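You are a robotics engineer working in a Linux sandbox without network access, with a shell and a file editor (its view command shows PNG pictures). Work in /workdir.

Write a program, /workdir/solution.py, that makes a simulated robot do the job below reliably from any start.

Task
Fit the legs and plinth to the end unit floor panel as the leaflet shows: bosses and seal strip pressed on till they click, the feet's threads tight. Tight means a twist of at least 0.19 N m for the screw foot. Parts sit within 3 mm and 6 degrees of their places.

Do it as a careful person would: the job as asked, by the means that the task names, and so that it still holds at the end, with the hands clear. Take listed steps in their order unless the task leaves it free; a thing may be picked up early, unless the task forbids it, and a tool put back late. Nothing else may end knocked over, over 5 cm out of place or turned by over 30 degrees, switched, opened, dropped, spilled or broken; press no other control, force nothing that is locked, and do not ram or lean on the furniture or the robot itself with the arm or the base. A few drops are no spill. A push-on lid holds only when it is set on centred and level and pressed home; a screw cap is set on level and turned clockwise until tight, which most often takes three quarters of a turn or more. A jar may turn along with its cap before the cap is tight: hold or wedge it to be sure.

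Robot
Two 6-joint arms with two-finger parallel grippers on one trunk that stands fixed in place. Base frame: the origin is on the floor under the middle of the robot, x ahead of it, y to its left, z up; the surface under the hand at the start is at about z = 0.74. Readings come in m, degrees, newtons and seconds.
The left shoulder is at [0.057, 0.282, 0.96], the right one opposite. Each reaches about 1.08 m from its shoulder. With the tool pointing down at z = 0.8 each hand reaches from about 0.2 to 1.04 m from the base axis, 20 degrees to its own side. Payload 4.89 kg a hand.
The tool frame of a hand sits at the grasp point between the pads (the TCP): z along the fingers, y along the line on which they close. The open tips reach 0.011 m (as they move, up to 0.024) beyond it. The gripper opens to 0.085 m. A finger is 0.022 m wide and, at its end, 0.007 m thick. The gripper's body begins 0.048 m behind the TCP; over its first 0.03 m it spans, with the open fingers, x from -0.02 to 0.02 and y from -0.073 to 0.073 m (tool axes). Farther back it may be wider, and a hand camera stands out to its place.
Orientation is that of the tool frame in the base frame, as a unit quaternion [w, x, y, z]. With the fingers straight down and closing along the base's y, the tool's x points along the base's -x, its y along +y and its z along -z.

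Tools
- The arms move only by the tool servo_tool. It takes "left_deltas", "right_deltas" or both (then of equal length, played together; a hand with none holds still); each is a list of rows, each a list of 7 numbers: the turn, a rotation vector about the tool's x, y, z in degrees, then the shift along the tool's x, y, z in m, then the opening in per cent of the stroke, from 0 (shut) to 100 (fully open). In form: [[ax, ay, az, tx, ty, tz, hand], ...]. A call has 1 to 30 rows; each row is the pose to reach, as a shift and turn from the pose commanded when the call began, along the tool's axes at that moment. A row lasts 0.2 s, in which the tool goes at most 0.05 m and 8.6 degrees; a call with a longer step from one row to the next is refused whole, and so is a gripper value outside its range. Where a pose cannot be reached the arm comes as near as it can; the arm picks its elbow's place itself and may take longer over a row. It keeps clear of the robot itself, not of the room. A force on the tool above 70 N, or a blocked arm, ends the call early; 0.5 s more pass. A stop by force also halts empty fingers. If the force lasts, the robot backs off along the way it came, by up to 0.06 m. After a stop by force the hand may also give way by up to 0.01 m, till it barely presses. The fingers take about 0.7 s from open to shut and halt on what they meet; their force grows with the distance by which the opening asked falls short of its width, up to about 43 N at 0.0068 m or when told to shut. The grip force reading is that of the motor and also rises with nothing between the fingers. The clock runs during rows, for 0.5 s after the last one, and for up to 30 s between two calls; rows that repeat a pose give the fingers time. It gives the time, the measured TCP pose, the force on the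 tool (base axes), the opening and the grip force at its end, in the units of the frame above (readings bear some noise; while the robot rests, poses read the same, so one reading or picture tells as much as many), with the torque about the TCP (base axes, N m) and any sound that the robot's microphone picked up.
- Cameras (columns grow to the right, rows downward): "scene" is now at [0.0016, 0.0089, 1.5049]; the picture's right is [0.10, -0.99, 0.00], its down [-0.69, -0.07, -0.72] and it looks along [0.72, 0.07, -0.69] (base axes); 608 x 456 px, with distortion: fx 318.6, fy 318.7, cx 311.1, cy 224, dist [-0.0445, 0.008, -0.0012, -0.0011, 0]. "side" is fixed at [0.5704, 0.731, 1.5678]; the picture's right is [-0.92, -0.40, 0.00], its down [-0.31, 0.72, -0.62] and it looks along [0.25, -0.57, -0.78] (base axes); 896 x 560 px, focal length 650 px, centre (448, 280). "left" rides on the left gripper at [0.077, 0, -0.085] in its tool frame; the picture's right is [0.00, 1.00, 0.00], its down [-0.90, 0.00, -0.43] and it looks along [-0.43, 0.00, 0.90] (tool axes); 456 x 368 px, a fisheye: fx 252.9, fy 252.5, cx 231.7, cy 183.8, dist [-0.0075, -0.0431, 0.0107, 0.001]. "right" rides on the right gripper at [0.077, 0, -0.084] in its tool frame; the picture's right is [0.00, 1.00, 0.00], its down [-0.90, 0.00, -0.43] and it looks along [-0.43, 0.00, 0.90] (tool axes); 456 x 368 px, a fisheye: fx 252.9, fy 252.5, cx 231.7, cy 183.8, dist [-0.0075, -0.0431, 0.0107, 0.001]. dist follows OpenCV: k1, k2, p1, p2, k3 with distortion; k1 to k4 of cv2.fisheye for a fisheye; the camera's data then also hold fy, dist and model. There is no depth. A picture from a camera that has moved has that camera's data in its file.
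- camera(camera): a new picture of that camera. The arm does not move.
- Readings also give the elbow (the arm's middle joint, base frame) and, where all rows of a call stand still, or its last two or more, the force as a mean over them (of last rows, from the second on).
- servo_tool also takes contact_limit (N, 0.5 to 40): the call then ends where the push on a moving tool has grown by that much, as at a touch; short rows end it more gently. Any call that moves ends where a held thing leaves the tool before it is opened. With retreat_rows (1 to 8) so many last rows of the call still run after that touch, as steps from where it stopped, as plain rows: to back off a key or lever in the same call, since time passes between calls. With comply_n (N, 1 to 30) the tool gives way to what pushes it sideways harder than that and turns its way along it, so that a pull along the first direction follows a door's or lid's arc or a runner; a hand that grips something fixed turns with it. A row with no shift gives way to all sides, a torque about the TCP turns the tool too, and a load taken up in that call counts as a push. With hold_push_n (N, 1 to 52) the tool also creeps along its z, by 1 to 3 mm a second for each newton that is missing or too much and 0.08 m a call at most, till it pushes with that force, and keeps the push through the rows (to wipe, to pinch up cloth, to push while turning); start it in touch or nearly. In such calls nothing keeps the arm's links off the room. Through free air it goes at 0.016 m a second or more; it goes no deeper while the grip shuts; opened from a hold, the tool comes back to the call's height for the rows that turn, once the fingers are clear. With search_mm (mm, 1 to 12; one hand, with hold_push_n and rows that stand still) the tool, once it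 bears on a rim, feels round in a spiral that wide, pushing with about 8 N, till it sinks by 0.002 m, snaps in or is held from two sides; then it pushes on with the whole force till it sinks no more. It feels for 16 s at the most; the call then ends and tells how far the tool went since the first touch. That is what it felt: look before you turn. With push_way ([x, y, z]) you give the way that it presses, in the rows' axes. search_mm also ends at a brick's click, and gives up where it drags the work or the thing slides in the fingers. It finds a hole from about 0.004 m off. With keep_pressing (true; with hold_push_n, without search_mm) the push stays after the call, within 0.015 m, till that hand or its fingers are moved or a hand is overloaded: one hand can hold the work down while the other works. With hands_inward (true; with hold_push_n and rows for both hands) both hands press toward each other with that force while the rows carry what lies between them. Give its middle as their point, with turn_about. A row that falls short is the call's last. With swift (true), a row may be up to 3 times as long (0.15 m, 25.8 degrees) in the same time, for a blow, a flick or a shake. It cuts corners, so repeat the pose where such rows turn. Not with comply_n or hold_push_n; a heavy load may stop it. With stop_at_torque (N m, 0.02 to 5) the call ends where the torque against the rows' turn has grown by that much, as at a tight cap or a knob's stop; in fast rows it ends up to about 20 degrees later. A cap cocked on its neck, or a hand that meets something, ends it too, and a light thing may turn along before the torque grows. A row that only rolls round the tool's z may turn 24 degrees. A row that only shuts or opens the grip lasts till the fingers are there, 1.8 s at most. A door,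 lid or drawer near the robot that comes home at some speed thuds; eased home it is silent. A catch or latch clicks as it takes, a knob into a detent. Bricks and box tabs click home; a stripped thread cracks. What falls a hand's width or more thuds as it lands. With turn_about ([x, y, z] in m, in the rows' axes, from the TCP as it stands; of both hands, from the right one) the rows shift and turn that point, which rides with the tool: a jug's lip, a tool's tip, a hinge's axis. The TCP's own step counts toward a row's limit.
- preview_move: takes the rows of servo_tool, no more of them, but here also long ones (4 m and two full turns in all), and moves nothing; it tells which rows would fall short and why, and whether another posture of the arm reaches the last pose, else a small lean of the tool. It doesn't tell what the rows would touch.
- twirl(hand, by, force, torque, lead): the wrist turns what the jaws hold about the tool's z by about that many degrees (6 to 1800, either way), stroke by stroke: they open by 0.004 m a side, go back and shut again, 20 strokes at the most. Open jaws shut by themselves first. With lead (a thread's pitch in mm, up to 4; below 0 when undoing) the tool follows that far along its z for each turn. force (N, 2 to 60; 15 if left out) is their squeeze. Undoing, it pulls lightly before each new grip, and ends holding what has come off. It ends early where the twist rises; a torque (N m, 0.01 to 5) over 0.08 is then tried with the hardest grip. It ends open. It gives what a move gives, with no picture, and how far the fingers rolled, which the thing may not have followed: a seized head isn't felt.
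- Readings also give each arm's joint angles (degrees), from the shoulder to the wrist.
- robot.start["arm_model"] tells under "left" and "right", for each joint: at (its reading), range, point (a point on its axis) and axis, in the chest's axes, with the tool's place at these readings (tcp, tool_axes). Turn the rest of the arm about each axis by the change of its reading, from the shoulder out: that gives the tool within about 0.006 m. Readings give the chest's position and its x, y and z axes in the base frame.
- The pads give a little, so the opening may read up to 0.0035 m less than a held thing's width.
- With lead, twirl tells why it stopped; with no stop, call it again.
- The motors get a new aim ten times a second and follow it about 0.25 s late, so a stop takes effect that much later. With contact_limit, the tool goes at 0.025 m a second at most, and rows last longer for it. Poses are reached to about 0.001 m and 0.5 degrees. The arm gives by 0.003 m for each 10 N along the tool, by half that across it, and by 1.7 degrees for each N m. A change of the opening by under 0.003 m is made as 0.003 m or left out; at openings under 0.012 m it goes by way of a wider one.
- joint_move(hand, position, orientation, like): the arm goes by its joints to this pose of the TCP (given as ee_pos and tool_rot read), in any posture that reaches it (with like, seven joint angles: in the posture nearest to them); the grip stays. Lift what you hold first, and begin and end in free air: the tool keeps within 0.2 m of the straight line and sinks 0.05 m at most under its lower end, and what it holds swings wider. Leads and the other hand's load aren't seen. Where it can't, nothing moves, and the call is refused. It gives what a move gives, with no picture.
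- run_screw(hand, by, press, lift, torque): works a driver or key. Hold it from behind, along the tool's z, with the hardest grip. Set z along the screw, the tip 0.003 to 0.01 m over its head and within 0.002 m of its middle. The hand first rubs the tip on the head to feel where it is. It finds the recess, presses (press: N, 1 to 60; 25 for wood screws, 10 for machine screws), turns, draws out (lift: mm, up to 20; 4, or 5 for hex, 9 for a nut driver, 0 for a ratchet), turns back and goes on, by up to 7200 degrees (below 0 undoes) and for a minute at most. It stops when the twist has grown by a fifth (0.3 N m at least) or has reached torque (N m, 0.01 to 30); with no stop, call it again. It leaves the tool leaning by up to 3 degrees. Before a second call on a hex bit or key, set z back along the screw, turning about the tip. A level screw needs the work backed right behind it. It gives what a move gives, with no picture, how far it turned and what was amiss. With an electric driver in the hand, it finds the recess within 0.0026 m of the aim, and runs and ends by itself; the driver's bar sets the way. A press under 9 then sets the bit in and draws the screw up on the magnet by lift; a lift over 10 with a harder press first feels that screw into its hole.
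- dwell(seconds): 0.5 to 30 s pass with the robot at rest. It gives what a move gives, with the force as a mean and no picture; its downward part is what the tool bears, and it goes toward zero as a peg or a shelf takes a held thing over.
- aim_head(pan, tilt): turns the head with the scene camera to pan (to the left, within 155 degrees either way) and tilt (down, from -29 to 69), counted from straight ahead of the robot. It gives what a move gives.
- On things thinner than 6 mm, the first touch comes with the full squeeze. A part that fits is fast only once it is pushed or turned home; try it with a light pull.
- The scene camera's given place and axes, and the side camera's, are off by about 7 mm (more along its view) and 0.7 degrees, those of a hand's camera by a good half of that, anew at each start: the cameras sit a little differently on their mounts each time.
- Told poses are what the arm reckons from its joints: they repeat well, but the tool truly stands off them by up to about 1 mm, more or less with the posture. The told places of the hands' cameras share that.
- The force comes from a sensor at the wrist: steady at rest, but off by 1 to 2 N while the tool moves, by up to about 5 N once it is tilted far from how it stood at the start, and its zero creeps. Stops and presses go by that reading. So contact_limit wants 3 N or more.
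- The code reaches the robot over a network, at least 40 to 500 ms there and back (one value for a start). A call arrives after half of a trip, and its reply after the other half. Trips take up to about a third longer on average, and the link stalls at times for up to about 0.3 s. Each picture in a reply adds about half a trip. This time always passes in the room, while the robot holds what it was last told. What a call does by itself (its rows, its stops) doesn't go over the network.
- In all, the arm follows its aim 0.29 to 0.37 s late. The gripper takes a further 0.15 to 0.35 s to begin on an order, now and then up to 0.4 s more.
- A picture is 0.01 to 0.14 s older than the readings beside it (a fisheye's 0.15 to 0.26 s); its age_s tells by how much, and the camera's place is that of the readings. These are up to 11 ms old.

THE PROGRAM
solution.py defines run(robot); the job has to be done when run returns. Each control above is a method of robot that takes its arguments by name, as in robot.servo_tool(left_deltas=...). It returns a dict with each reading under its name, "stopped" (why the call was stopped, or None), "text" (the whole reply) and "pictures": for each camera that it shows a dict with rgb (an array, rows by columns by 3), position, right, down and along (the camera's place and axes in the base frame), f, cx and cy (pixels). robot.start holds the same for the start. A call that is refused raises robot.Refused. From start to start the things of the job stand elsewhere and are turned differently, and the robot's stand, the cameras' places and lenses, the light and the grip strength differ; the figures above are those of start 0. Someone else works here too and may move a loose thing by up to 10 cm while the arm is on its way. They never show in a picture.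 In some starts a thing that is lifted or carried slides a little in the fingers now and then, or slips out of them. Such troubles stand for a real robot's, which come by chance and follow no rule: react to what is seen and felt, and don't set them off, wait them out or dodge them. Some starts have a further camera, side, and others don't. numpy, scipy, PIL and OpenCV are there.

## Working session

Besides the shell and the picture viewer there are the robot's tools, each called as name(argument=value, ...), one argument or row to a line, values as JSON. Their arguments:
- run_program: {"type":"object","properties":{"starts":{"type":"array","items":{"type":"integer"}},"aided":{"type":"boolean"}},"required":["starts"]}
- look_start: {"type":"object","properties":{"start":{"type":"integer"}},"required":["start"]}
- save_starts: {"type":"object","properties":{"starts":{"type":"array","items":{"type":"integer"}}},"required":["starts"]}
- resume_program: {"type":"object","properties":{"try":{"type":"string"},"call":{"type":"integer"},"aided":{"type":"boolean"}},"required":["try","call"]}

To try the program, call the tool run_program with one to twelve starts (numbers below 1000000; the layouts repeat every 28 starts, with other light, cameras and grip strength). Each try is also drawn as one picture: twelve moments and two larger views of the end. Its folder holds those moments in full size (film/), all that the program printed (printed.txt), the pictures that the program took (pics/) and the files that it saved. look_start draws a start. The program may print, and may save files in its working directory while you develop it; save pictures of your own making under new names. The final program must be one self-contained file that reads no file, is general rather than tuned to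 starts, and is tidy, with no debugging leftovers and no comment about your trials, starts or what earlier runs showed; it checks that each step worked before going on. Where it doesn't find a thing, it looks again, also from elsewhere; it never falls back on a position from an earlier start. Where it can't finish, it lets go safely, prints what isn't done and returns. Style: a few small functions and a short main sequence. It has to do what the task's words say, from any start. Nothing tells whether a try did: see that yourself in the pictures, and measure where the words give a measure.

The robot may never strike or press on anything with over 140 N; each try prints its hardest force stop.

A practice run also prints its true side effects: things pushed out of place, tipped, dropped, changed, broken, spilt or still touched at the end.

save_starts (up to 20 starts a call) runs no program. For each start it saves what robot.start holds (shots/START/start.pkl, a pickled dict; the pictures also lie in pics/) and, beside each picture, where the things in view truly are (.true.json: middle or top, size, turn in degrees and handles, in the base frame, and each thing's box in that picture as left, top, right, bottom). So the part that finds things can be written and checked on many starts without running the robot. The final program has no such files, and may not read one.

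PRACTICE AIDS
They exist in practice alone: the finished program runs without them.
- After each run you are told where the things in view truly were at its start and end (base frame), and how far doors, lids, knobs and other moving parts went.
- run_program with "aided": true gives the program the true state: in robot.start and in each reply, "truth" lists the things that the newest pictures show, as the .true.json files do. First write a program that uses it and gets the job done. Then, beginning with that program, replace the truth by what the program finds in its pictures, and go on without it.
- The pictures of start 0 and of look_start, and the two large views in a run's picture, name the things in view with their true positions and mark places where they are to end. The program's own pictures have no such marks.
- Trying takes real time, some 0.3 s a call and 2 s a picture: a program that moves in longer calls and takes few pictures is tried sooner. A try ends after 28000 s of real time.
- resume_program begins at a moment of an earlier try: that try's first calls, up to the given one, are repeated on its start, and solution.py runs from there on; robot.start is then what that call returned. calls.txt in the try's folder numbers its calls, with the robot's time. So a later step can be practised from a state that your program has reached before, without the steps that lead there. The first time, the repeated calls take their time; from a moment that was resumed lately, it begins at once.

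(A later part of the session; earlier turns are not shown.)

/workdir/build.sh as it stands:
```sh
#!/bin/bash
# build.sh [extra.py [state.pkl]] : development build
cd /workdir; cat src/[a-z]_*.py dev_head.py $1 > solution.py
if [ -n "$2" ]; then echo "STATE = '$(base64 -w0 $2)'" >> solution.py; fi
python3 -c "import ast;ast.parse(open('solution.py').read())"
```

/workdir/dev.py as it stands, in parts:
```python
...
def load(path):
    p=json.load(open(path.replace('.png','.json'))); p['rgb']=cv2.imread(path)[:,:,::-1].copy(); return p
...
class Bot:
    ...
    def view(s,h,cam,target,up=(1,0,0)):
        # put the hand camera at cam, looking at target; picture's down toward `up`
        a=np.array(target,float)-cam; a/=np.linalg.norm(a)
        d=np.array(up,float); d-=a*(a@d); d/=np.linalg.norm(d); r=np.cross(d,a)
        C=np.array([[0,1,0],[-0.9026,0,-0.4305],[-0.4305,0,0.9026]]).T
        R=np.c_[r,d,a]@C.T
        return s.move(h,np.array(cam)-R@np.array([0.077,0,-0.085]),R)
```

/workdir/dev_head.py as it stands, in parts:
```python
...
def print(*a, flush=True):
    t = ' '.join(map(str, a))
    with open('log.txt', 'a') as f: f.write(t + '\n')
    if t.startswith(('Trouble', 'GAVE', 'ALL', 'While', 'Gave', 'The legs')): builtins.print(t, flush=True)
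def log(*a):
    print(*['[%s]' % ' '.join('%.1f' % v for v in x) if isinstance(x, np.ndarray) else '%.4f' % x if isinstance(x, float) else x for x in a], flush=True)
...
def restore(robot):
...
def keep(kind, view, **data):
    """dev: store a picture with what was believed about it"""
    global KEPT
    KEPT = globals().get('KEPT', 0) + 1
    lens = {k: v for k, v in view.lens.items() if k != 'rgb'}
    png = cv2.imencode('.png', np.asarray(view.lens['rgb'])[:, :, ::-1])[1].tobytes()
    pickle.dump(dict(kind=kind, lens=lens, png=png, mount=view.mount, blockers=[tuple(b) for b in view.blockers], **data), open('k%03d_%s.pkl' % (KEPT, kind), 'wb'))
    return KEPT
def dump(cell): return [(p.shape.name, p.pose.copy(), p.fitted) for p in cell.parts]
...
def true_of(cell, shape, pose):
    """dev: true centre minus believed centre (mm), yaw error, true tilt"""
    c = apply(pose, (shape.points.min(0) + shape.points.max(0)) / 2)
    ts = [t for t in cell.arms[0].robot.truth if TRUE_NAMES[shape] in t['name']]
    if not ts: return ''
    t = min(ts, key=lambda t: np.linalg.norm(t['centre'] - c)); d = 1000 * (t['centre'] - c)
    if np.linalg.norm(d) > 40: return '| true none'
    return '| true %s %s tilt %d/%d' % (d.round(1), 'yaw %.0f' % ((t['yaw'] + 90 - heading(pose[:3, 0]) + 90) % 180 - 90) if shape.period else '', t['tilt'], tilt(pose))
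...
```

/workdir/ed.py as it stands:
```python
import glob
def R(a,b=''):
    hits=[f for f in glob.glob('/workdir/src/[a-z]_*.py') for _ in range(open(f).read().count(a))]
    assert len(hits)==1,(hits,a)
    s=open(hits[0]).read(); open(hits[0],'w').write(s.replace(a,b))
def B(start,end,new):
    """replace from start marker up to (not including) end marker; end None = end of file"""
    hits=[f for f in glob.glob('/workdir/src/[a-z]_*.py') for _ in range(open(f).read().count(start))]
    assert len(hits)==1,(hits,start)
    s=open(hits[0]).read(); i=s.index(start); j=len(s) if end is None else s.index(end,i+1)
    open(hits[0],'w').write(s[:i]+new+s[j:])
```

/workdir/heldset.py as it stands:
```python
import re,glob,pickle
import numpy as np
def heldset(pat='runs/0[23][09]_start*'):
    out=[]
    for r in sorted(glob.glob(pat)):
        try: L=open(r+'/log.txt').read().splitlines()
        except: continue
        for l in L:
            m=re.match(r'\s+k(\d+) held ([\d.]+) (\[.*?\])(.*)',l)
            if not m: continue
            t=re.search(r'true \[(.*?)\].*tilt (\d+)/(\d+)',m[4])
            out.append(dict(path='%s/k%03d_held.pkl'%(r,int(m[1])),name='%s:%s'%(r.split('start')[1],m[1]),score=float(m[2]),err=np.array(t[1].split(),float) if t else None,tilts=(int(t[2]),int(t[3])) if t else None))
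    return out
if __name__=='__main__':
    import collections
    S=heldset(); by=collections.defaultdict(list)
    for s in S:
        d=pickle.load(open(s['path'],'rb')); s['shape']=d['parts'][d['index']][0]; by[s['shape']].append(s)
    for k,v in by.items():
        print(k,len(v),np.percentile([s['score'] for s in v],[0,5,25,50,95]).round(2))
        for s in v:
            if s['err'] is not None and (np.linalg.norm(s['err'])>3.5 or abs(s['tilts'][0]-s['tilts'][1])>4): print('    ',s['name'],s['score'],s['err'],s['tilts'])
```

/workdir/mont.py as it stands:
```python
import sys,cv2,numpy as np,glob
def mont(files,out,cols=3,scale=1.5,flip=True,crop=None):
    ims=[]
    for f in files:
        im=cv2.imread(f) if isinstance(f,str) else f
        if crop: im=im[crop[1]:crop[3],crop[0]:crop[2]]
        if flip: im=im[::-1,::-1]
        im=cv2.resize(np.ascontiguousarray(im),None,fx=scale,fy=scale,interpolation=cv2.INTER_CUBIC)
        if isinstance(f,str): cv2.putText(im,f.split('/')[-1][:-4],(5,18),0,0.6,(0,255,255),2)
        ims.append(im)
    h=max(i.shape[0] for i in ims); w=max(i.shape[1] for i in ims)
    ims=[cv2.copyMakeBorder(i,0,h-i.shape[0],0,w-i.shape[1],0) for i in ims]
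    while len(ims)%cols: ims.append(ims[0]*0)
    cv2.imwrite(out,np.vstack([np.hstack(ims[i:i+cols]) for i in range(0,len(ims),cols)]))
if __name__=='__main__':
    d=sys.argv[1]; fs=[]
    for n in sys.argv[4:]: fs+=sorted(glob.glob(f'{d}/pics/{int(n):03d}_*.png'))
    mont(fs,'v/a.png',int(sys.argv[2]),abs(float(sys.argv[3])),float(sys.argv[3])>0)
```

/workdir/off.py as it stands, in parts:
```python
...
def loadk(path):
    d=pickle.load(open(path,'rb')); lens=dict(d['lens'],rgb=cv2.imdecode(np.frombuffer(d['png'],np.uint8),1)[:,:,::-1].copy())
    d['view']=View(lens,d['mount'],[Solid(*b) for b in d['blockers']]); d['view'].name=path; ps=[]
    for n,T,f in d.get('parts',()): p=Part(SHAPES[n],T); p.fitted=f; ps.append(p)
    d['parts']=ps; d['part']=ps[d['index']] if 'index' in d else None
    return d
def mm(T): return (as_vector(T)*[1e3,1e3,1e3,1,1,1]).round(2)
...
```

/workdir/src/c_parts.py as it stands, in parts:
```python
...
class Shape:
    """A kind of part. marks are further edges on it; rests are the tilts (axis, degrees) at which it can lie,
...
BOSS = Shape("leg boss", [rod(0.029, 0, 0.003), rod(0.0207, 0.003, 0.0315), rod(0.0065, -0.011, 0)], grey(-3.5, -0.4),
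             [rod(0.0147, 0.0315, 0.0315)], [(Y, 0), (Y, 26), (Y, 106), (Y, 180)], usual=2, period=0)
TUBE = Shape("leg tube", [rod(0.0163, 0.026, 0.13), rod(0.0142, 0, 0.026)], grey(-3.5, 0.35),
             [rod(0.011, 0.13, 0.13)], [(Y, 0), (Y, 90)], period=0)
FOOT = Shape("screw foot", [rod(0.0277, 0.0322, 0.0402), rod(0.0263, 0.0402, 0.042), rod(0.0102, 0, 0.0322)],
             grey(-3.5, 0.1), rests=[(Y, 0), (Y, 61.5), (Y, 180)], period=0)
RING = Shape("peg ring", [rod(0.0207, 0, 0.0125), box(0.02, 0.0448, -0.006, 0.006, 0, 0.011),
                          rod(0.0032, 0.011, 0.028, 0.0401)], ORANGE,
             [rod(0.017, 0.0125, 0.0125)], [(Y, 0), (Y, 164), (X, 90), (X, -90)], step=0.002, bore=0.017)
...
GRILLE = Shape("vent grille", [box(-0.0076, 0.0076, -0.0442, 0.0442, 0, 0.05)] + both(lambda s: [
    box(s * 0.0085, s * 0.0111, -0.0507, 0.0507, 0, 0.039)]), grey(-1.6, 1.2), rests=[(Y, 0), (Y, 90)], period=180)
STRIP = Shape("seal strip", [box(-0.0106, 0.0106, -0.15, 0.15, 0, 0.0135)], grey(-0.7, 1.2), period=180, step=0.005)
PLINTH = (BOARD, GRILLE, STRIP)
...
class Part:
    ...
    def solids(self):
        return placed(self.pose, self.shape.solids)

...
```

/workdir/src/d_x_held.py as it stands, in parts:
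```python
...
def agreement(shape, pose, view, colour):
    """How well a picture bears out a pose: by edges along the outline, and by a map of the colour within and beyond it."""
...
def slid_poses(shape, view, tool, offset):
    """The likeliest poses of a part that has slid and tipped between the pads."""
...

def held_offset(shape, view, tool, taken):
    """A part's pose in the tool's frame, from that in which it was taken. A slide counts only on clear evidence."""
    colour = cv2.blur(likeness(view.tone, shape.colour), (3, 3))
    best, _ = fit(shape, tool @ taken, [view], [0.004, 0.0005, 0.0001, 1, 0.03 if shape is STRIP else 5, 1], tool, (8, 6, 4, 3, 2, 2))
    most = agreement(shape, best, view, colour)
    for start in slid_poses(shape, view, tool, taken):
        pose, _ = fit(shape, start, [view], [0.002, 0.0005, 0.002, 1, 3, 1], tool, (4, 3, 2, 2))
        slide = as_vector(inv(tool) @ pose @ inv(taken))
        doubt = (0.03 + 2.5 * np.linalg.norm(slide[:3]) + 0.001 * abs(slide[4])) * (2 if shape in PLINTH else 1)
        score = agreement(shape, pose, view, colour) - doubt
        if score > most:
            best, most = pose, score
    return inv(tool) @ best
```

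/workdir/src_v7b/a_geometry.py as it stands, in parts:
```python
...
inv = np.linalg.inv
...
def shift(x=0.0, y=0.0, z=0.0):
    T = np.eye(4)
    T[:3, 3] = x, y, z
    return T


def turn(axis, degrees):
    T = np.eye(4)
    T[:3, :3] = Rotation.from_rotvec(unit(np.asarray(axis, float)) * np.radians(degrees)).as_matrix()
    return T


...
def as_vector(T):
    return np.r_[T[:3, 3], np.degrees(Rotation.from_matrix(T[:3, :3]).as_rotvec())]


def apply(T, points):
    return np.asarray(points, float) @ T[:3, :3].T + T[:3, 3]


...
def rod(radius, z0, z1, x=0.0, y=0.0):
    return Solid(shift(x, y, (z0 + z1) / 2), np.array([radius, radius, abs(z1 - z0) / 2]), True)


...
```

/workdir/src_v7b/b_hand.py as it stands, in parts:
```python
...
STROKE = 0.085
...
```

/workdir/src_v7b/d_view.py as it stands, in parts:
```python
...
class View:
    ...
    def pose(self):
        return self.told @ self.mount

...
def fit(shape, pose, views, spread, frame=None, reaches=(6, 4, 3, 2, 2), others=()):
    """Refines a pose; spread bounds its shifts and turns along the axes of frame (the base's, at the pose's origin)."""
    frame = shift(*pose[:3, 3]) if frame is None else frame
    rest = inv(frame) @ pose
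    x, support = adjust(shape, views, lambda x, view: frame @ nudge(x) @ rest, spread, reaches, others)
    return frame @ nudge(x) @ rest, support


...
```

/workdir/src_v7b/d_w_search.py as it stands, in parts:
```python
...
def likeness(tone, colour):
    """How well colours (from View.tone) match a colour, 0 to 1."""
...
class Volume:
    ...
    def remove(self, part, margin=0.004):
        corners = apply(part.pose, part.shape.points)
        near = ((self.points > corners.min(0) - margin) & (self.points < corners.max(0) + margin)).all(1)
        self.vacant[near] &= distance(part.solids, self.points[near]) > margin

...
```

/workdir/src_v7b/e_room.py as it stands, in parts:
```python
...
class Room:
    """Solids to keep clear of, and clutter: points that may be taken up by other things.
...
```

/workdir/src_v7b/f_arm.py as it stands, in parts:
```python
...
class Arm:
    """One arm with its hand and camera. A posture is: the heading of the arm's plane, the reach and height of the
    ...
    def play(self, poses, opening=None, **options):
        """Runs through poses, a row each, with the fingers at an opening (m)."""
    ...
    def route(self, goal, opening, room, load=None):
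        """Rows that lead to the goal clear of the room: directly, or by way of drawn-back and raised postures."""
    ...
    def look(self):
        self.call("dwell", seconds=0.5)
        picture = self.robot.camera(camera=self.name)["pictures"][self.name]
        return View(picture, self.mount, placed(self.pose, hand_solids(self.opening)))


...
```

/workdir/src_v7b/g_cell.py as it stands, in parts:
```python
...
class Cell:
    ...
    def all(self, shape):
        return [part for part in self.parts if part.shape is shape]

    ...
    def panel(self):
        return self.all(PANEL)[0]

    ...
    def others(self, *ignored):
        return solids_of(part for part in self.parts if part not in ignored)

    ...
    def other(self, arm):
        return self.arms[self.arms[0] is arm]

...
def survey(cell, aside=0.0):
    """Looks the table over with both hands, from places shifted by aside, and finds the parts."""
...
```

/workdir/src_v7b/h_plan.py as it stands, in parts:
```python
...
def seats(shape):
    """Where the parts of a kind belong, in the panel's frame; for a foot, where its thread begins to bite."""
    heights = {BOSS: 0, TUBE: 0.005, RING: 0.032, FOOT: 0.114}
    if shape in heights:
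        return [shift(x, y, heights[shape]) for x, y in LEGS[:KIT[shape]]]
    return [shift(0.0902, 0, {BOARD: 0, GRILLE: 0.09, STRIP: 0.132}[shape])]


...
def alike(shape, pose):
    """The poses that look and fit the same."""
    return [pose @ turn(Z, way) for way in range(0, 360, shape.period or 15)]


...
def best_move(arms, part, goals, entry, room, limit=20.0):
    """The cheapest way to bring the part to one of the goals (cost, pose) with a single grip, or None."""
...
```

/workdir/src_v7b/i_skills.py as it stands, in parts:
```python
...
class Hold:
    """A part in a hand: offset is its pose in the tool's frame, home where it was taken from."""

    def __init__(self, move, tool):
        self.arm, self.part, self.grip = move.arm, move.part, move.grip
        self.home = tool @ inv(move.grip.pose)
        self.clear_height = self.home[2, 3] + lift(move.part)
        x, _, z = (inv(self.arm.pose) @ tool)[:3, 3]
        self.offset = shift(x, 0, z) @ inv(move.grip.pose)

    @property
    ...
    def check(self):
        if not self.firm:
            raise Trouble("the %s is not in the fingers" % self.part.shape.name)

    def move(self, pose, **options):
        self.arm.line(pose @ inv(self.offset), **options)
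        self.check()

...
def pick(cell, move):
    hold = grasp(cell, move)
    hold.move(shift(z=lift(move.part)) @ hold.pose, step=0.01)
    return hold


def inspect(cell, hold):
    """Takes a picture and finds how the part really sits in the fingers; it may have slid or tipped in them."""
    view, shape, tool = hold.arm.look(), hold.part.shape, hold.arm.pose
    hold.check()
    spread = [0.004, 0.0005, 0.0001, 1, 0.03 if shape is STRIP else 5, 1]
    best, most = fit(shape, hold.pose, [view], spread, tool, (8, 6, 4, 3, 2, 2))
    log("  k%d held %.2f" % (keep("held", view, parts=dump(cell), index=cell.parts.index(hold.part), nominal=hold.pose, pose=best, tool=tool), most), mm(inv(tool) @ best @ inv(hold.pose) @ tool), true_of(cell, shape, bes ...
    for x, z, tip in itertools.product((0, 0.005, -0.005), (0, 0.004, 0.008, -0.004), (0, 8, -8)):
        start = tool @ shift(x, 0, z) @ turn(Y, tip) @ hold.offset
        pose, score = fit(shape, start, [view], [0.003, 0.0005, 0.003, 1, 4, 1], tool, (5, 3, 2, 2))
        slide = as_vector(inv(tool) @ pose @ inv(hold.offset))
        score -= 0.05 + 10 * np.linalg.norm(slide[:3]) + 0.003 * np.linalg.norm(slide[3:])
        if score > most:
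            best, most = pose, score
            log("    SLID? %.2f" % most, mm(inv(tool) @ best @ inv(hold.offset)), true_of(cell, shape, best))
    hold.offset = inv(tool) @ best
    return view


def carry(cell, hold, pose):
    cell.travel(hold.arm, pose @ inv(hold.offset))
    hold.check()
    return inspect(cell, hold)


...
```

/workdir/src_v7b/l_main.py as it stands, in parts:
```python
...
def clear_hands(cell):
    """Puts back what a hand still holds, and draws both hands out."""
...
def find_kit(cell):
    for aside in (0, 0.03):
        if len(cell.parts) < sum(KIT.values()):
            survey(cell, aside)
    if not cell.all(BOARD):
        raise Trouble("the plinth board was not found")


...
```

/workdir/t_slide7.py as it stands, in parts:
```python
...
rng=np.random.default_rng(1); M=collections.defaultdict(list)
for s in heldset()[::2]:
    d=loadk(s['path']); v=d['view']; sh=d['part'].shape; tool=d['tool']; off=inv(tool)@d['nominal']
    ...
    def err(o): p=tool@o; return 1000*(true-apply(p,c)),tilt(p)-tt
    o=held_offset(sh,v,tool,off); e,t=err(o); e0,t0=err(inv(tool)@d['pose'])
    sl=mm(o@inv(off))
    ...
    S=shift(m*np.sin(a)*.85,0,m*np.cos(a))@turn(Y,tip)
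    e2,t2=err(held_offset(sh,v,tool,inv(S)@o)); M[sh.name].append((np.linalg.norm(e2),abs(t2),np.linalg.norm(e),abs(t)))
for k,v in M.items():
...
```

View /workdir/v/a.png

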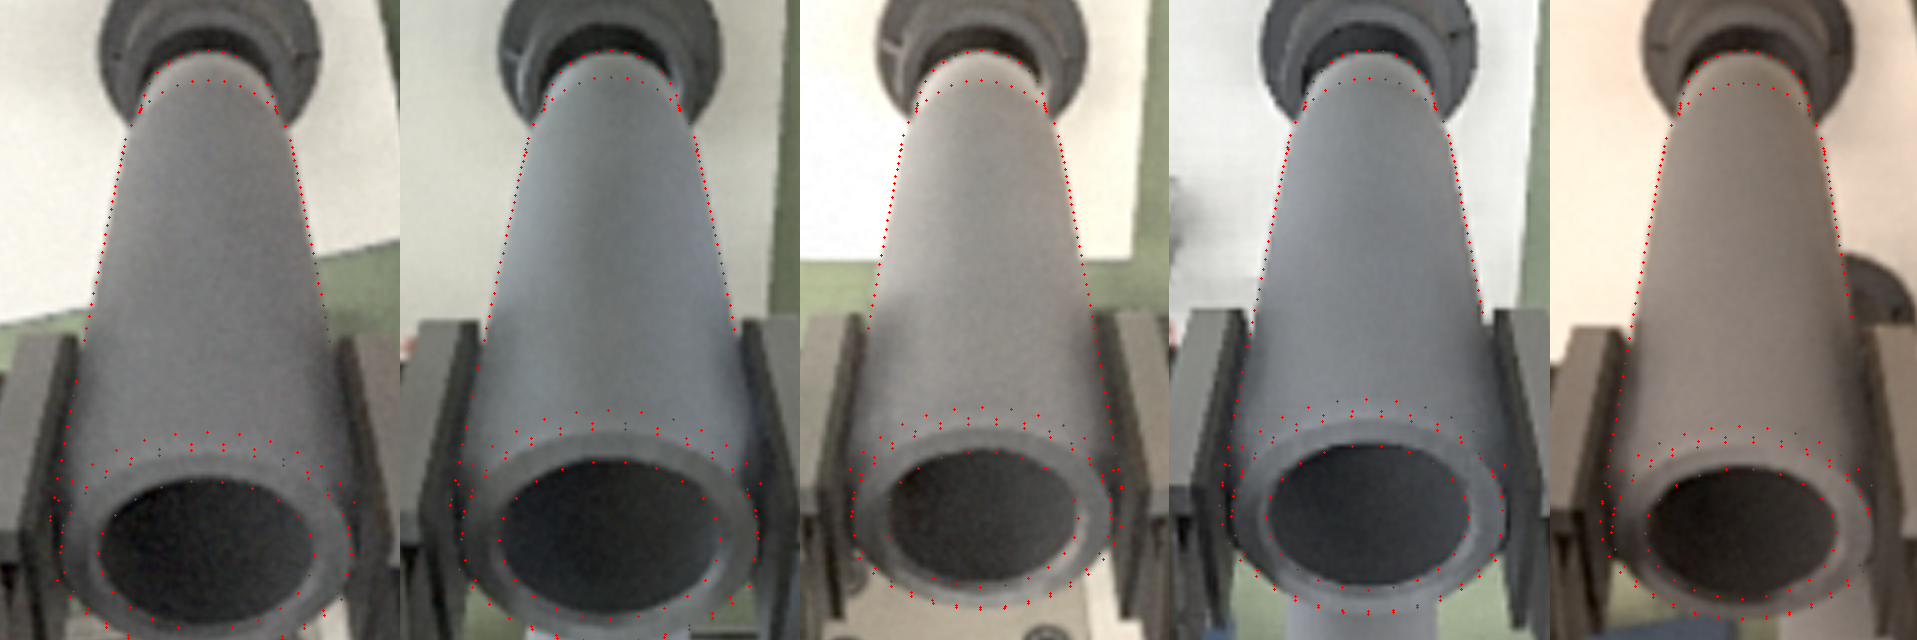

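```bash
cd /workdir && export OMP_NUM_THREADS=1 && cat > t_slide10.py <<'E'
from off import *
from heldset import heldset
items=[]
for s in heldset():
    d=pickle.load(open(s['path'],'rb'))
    if d['parts'][d['index']][0]!='leg tube' or s['name'].startswith('102') or s['err'] is None: continue
    d=loadk(s['path']); items.append((d['view'],d['pose'],d['tool']))
items=items[::3]
for c,rt in ((.13,0),(.128,0),(.1285,.0143),(.1275,.0143),(.1265,.0143),(.1275,.0138),(.1275,.0148),(.125,.0148),(.122,.0148)):
    sh=Shape('t',[rod(.0163,.0257,c),rod(.0144,0,.0257)]+([rod(rt,.13,.13)] if rt else []),TUBE.colour,[rod(.011,.13,.13)],period=0)
    R=[]
    for v,p,tool in items:
        col=cv2.blur(likeness(v.tone,sh.colour),(3,3))
        c_=[fit(sh,tool@shift(x,0,z)@turn(Y,t)@inv(tool)@p,[v],[0.002, 0.0005, 0.002, 1, 3, 1], tool, (4, 3, 2, 2)) for x,z,t in ((0,0,0),(-.002,.002,3),(.002,-.002,-3),(-.004,.004,5),(.004,-.004,-5))]
        b=max(c_,key=lambda e:agreement(sh,e[0],v,col)); R.append([*mm(inv(tool)@b[0]@inv(p)@tool)[[0,2,4]],b[1],agreement(sh,b[0],v,col)])
    R=np.array(R); print(c,rt,R.mean(0).round(2),R.std(0).round(2))
E
python3 t_slide10.py
```

```text
0.13 0 [-0.29  0.36  0.01  0.81  0.74] [0.42 0.55 0.15 0.04 0.04]
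0.128 0 [ 0.22 -0.34 -0.18  0.76  0.7 ] [0.55 0.71 0.2  0.04 0.03]
0.1285 0.0143 [ 0.29 -1.29  0.22  0.75  0.71] [1.62 1.34 1.51 0.06 0.03]
0.1275 0.0143 [ 0.41 -1.68  0.32  0.75  0.68] [1.96 1.6  1.83 0.06 0.04]
0.1265 0.0143 [ 0.84 -1.95 -0.03  0.75  0.67] [1.46 1.4  1.49 0.06 0.04]
0.1275 0.0138 [-0.64 -0.28  1.22  0.67  0.64] [2.63 2.72 2.79 0.06 0.03]
0.1275 0.0148 [-0.89 -0.4   0.94  0.77  0.71] [2.02 1.62 1.98 0.08 0.04]
0.125 0.0148 [-0.33 -0.73  0.37  0.79  0.69] [1.27 1.19 1.37 0.07 0.04]
0.122 0.0148 [ 0.   -1.02  0.01  0.81  0.7 ] [0.39 0.52 0.14 0.05 0.04]
```

```bash
cd /workdir && export OMP_NUM_THREADS=1 && python3 - <<'E'
from ed import *
s=open('src/d_x_held.py').read()
i=s.index('def held_offset')
s=s[:i]+'''def held_offset(shape, view, tool, taken):
    """A part's pose in the tool's frame, given that in which it was taken, and whether it has clearly slid since."""
    colour = cv2.blur(likeness(view.tone, shape.colour), (3, 3))

    def rating(pose):
        slide = as_vector(inv(tool) @ pose @ inv(taken))
        doubt = 0.03 + 2.5 * np.linalg.norm(slide[:3]) + 0.001 * abs(slide[4])
        return agreement(shape, pose, view, colour) - doubt * (2 if shape in PLINTH else 1)

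    def best_of(starts):
        return max((fit(shape, T, [view], [0.002, 0.0005, 0.002, 1, 3, 1], tool, (4, 3, 2, 2))[0] for T in starts), key=rating)

    slid = inv(tool) @ best_of(slid_poses(shape, view, tool, taken))
    around = itertools.product((0, -0.003, 0.003), (0, -0.003, 0.003), (0, -4, 4))
    slid = best_of(tool @ shift(x, 0, z) @ turn(Y, tip) @ slid for x, z, tip in around)
    spread = [0.004, 0.0005, 0.0001, 1, 0.03 if shape is STRIP else 5, 1]
    still, _ = fit(shape, tool @ taken, [view], spread, tool, (8, 6, 4, 3, 2, 2))
    has_slid = rating(slid) > agreement(shape, still, view, colour)
    return inv(tool) @ (slid if has_slid else still), has_slid
'''
open('src/d_x_held.py','w').write(s)
s=open('t_slide7.py').read().replace("o=held_offset(sh,v,tool,off)","o,_=held_offset(sh,v,tool,off)").replace("inv(S)@o))","inv(S)@o)[0])").replace("heldset()[::2]","heldset()[1::2]")
open('t_slide7.py','w').write(s)
E
python3 -u t_slide7.py > slide7.txt 2>&1 &
sleep 575; cat slide7.txt
```

```text
60:48 vent grille [-0.4  0.7 -2.9  0.2 -0.2  0.1] err [-0.9 -0.3 -0.9] -1 was [-1.2  2.8  0.5] 1
102:16 leg boss [ 10.   -0.2   6.8  -0.4 -19.6   0.3] err [-1.   0.7 -0.1] 1 was [ 4.5 -1.1 -8.3] -17
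102:20 leg boss [ 7.  -0.1  4.7  0.  -9.2  0. ] err [-0.1  0.7 -0.5] -1 was [ 2.4 -0.1 -7.5] -10
102:24 leg boss [ 3.8 -0.1 -4.3 -0.2 -4.5  0.2] err [ 2.6 -0.2 -1.6] -2 was [-1.6  0.6 -1.5] -5
102:38 leg tube [ 1.4 -0.  15.4  0.  -0.4 -0. ] err [0.5 0.3 1.3] 0 was [  1.8   0.  -14.1] 1
102:42 leg tube [ 2.5  0.  17.9  0.3  0.8 -0.1] err [0.3 0.8 2. ] 1 was [  1.1   0.4 -16.2] 3
109:50 vent grille [-0.2 -0.4 -1.7  0.3 -0.1 -0.4] err [ 0.1  1.8 -0.5] 0 was [-0.3  4.1  0. ] 0
110:16 leg boss [ 0.5 -0.7 -0.4  0.5  0.6 -0.2] err [2.8 0.7 0.7] -3 was [ 1.6 -0.2  0.7] -3
84:38 peg ring [  4.1  -0.    3.5   0.6 -14.7  -0.2] err [2.4 0.1 4.4] -3 was [4.9 0.  4.7] -13
leg boss 47 slid: mm [1.3 1.7 1.9 2.2] deg [0.8 1.3 1.4 1.5] plain: mm [1.2 1.9 2.9] [0.9 1.4 3.1]
leg tube 46 slid: mm [1.3 1.9 2.2 2.5] deg [0.3 0.4 0.6 0.7] plain: mm [1.  1.9 2.8] [0.3 0.6 0.7]
peg ring 36 slid: mm [2.1 2.8 3.2 3.6] deg [1.2 2.  2.7 3.4] plain: mm [1.8 2.6 5. ] [1.1 2.4 3.3]
plinth board 8 slid: mm [0.8 1.6 5.1 9. ] deg [0.4 0.6 0.7 0.7] plain: mm [0.9 1.7 2. ] [0.3 0.5 0.6]
vent grille 17 slid: mm [1.4 1.9 3.7 7.7] deg [0.4 0.7 0.9 1.6] plain: mm [1.4 2.5 2.9] [0.6 0.9 1.5]
seal strip 25 slid: mm [ 5.3  8.6 10.3 13.1] deg [0.1 0.4 1.4 2. ] plain: mm [0.  0.  2.4] [0.  0.  0.3]
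screw foot 31 slid: mm [1.2 2.1 3.9 4. ] deg [ 0.4  4.9  7.4 10.9] plain: mm [1.1 1.6 1.9] [0.3 0.6 1. ]
```

```bash
cd /workdir && export OMP_NUM_THREADS=1 && python3 - <<'E'
from ed import *
R('''    """A part in a hand: offset is its pose in the tool's frame, home where it was taken from."""
''','''    """A part in a hand: home is where it was taken from; taken was its pose in the tool's frame then, offset is that now."""
''')
R('''        self.offset = shift(x, 0, z) @ inv(move.grip.pose)
''','''        self.offset = self.taken = shift(x, 0, z) @ inv(move.grip.pose)
        self.slid = False
''')
B('''def inspect(cell, hold):''','''def carry(''','''def inspect(cell, hold):
    """Takes a picture and finds how the part really sits in the fingers; it may have slid or tipped in them."""
    view, shape, tool = hold.arm.look(), hold.part.shape, hold.arm.pose
    hold.check()
    hold.offset, hold.slid = held_offset(shape, view, tool, hold.taken)
    log("  k%d held %.2f" % (keep("held", view, parts=dump(cell), index=cell.parts.index(hold.part), nominal=tool @ hold.taken, pose=hold.pose, tool=tool), 0), mm(hold.offset @ inv(hold.taken)), true_of(cell, shape, hold.pose), "SLID" * hold.slid)
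    return view


''')
E
sed -n '/^def inspect/,$p' src/i_skills.py; cat ed.py; grep -n "left the tool" runs/0[23]*/log.txt | cut -c1-140
```

```text
def inspect(cell, hold):
    """Takes a picture and finds how the part really sits in the fingers; it may have slid or tipped in them."""
    view, shape, tool = hold.arm.look(), hold.part.shape, hold.arm.pose
    hold.check()
    hold.offset, hold.slid = held_offset(shape, view, tool, hold.taken)
    log("  k%d held %.2f" % (keep("held", view, parts=dump(cell), index=cell.parts.index(hold.part), nominal=tool @ hold.taken, pose=hold.pose, tool=tool), 0), mm(hold.offset @ inv(hold.taken)), true_of(cell, shape, hold.pose), "SLID" * hold.slid)
    return view


def carry(cell, hold, pose):
    cell.travel(hold.arm, pose @ inv(hold.offset))
    hold.check()
    return inspect(cell, hold)


def let_go(cell, hold, pose):
    hold.part.pose, cell.hold = pose, None
    hold.arm.withdraw()


def set_down(cell, hold, pose):
    above = shift(z=lift(Part(hold.part.shape, pose))) @ pose
    carry(cell, hold, above)
    hold.move(shift(z=-0.004) @ above)
    hold.move(shift(z=-0.005) @ pose, contact_limit=4)
    log("  set down at", 1000 * hold.height(pose), hold.arm.force)
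    let_go(cell, hold, pose)


def park(cell, move):
    set_down(cell, pick(cell, move), move.goal)
import glob
def R(a,b=''):
    hits=[f for f in glob.glob('/workdir/src/[a-z]_*.py') for _ in range(open(f).read().count(a))]
    assert len(hits)==1,(hits,a)
    s=open(hits[0]).read(); open(hits[0],'w').write(s.replace(a,b))
def B(start,end,new):
    """replace from start marker up to (not including) end marker; end None = end of file"""
    hits=[f for f in glob.glob('/workdir/src/[a-z]_*.py') for _ in range(open(f).read().count(start))]
    assert len(hits)==1,(hits,start)
    s=open(hits[0]).read(); i=s.index(start); j=len(s) if end is None else s.index(end,i+1)
    open(hits[0],'w').write(s[:i]+new+s[j:])
runs/029_start70/log.txt:129:    #282 504s servo_tool {} stopped in row 4 (left hand): the held thing left the tool; the commanded pose is n
runs/030_start103/log.txt:90:    #211 388s servo_tool {} stopped in row 6 (left hand): the held thing left the tool; the commanded pose is n
runs/030_start103/log.txt:91:Trouble: the left arm was stopped: stopped in row 6 (left hand): the held thing left the tool; the commanded po
runs/030_start111/log.txt:135:    #336 764s servo_tool {} stopped in row 8 (left hand): the held thing left the tool; the commanded pose is 
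runs/030_start111/log.txt:136:Trouble: the left arm was stopped: stopped in row 8 (left hand): the held thing left the tool; the commanded p
```

```bash
cd /workdir && sed -n 125,150p runs/029_start70/log.txt | cut -c1-200; echo; sed -n 131,160p runs/030_start111/log.txt | cut -c1-200; sed -n 206,214p runs/030_start103/calls.txt | cut -c1-200
```

```text
  after k46 0.73 [-2.3  0.5 -1.2  0.   0.5  0.2] | true [-0.6  1.  -1.5] yaw -0 tilt 0/0 t=485
== saved fit plinth board step 14 call 274 t 485.0
k47 reach vent grille left cost 4.4 lean 31 score 0.78 moved [0.5 -0.3 0.1 -0.0 0.0 0.1] at [942.1 81.6 739.9] | true [-0.1  0.4  0.1] yaw -0 tilt 0/0
  width 0.0224 off [0.1 -0.1 -0.7] [0.8 0.8 1.2]
    #282 504s servo_tool {} stopped in row 4 (left hand): the held thing left the tool; the commanded pose is now the measured one 
Trouble: the vent grille is not in the fingers
panel still there? 0.70 [0.5 -0.1 -0.1 -0.0 -0.0 -0.0]
  still there? screw foot 0.79
  still there? screw foot 0.74
  still there? screw foot 0.78
  still there? screw foot 0.76
  still there? seal strip 0.88
  still there? vent grille 0.76
  found True []
  found True []
  found True []
  found False []
  found False []
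  found False []
k48 reach vent grille left cost 4.4 lean 31 score 0.82 moved [0.2 -0.5 0.1 -0.0 0.0 0.0] at [946.4 81.8 740.0] | true [0.6 0.2 0. ] yaw 0 tilt 0/0
  width 0.0219 off [0.2 0.3 -0.7] [0.3 0.8 0.3]
  k49 held 0.50 [-2.3 -0.3 -0.0 -1.5 -0.1 -0.8] | true [-1.4  2.5 -0.1] yaw -2 tilt 0/0
    SLID? 0.57 [0.0 -0.0 -2.8 -0.1 0.2 -0.1] | true [-0.5 -0.9 -1.1] yaw -0 tilt 0/0
  k50 assembly 0.77 [-0.2 0.1 -0.1 0.0 0.1 -0.0] | true [ 0.9  0.4 -0.6] yaw -0 tilt 0/0
  k[51] board 0.69 [88.6 1.2 0.2 0.0 -0.0 0.2] | true [ 1.1  0.2 -0.7] yaw -0 tilt 0/0
   aim [0.0 0.0]

  after k53 0.79 [-0.5  0.8 -2.2 -0.2 -0.1  0. ] | true [ 1.  -0.5  0.4] yaw 0 tilt 0/0 t=743
== saved fit vent grille step 15 call 327 t 744.5
k54 reach seal strip left cost 1.3 lean 20 score 0.98 moved [0.3 -0.9 0.0 -0.0 -0.0 -0.0] at [650.4 43.9 739.9] 
  width 0.0215 off [-0.5 0.0 0.1] [-0.1 -0.1 0.0]
    #336 764s servo_tool {} stopped in row 8 (left hand): the held thing left the tool; the commanded pose is now the measured one heard: thud
Trouble: the left arm was stopped: stopped in row 8 (left hand): the held thing left the tool; the commanded pose is now the measured one
panel still there? 0.73 [-0.3 0.0 -0.0 -0.0 -0.0 0.2]
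  still there? screw foot 0.80
  still there? screw foot 0.76
  still there? screw foot 0.70
  still there? screw foot 0.76
  still there? seal strip 0.83
  found True []
  found True []
  found True []
  found False []
  found False []
  found False []
k55 reach seal strip left cost 2.8 lean 10 score 0.97 moved [0.4 -0.1 0.0 0.0 -0.0 -0.0] at [658.1 45.0 739.8] 
  width 0.0215 off [0.4 0.1 -0.4] [-0.2 -0.1 0.1]
  k56 held 0.84 [-0.4 0.2 -0.0 -0.2 0.0 -0.2] 
  k57 assembly 0.78 [0.6 -0.3 0.1 -0.0 -0.0 -0.2] | true [ 0.1 -1.   0.5] yaw 0 tilt 0/0
  k[58] board 0.83 [90.7 0.5 -0.2 -0.1 0.0 0.3] | true [ 0.2 -0.9  0.7] yaw -0 tilt 0/0
   aim [0.0 0.0]
    touch [0.4 -0.4 -0.4] [-0.1 0.3 0.6]
    #393 894s servo_tool {'hold_push_n': 30, 'push_way': [0.17, -0.0, 0.98]}  heard: snap
   home 0 True [0.2 -0.4 -1.1] [-3.0 -0.8 29.3]
  after k59 0.96 [ 0.2 -0.  -1.  -0.2  0.  -0.2]  t=901
== saved fit seal strip step 16 call 398 t 900.9
k60 reach screw foot left cost 0.8 lean 19 score 0.79 moved [0.6 -0.2 -0.0 0.0 0.0 -0.0] at [823.6 -212.1 739.4] | true [ 0.4 -0.9  0.6]  tilt 0/0
206 372.8 s servo_tool
207 375.2 s servo_tool
208 377.1 s servo_tool
209 378.6 s servo_tool
210 386.6 s servo_tool
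211 388.5 s servo_tool
212 390.3 s servo_tool
213 391.8 s servo_tool
214 395.2 s servo_tool
```

```bash
cd /workdir && cat > main3.py <<'E'
def drop(cell, shape, rng, which=0):
    loose = [p for p in cell.all(shape) if not p.fitted]
    seat = seats(shape)[0]
    for part in loose:
        room = cell.room(part)
        goal = cell.panel.pose @ shift(0, rng.uniform(-.1, .1), 0.12) @ shift(*seat[:3, 3] * [1, 0, 0.3])
        move = best_move(cell.arms, part, [(0, T) for T in alike(shape, goal)], 0, room)
        if move: break
    else: return
    hold = pick(cell, move); arm = hold.arm; other = cell.other(arm)
    rows = arm.route(move.goal @ inv(hold.offset), arm.opening, Room(cell.furniture + cell.others(part) + other.solids(other.pose, other.opening), cell.clutter), apply(hold.offset, shape.points))
    k = int(rng.integers(1, min(9, len(rows) - 1)))
    arm.play(rows[:k]); log('DROP', shape.name, 'from', 1000 * hold.pose[:3, 3], 'row', k, len(rows))
    arm.play(rows[k:k + 5], min(STROKE, arm.opening + 0.02)); arm.release = None; cell.hold = None
    cell.parts.remove(part)
def run(robot):
    cell, first = restore(robot); rng = np.random.default_rng(int(1e4 * abs(robot.start['left_ee_pos'][0])))
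    find_kit(cell)
    for shape in (STRIP, GRILLE, RING, RING, BOSS, BOSS, FOOT, FOOT, TUBE):
        try: drop(cell, shape, rng)
        except Trouble as t:
            print('Trouble', t); clear_hands(cell)
    import copy
    g = globals(); old = g['find_parts']
    def spy(cell, views):
        pickle.dump(dict(parts=dump(cell), furniture=[tuple(s) for s in cell.furniture], views=[(dict(v.lens), v.mount, [tuple(b) for b in v.blockers]) for v in views], truth=TR), open('survey.pkl', 'wb'))
    g['find_parts'] = spy
    TR = {}; look = Arm.look
    def look2(self):
        v = look(self)
        for t in self.robot.truth: TR[(t['name'], tuple(np.round(t['centre'], 2)))] = t
        return v
    Arm.look = look2
    survey(cell, 0.0)
E
./build.sh main3.py
```

```text
(no output)
```

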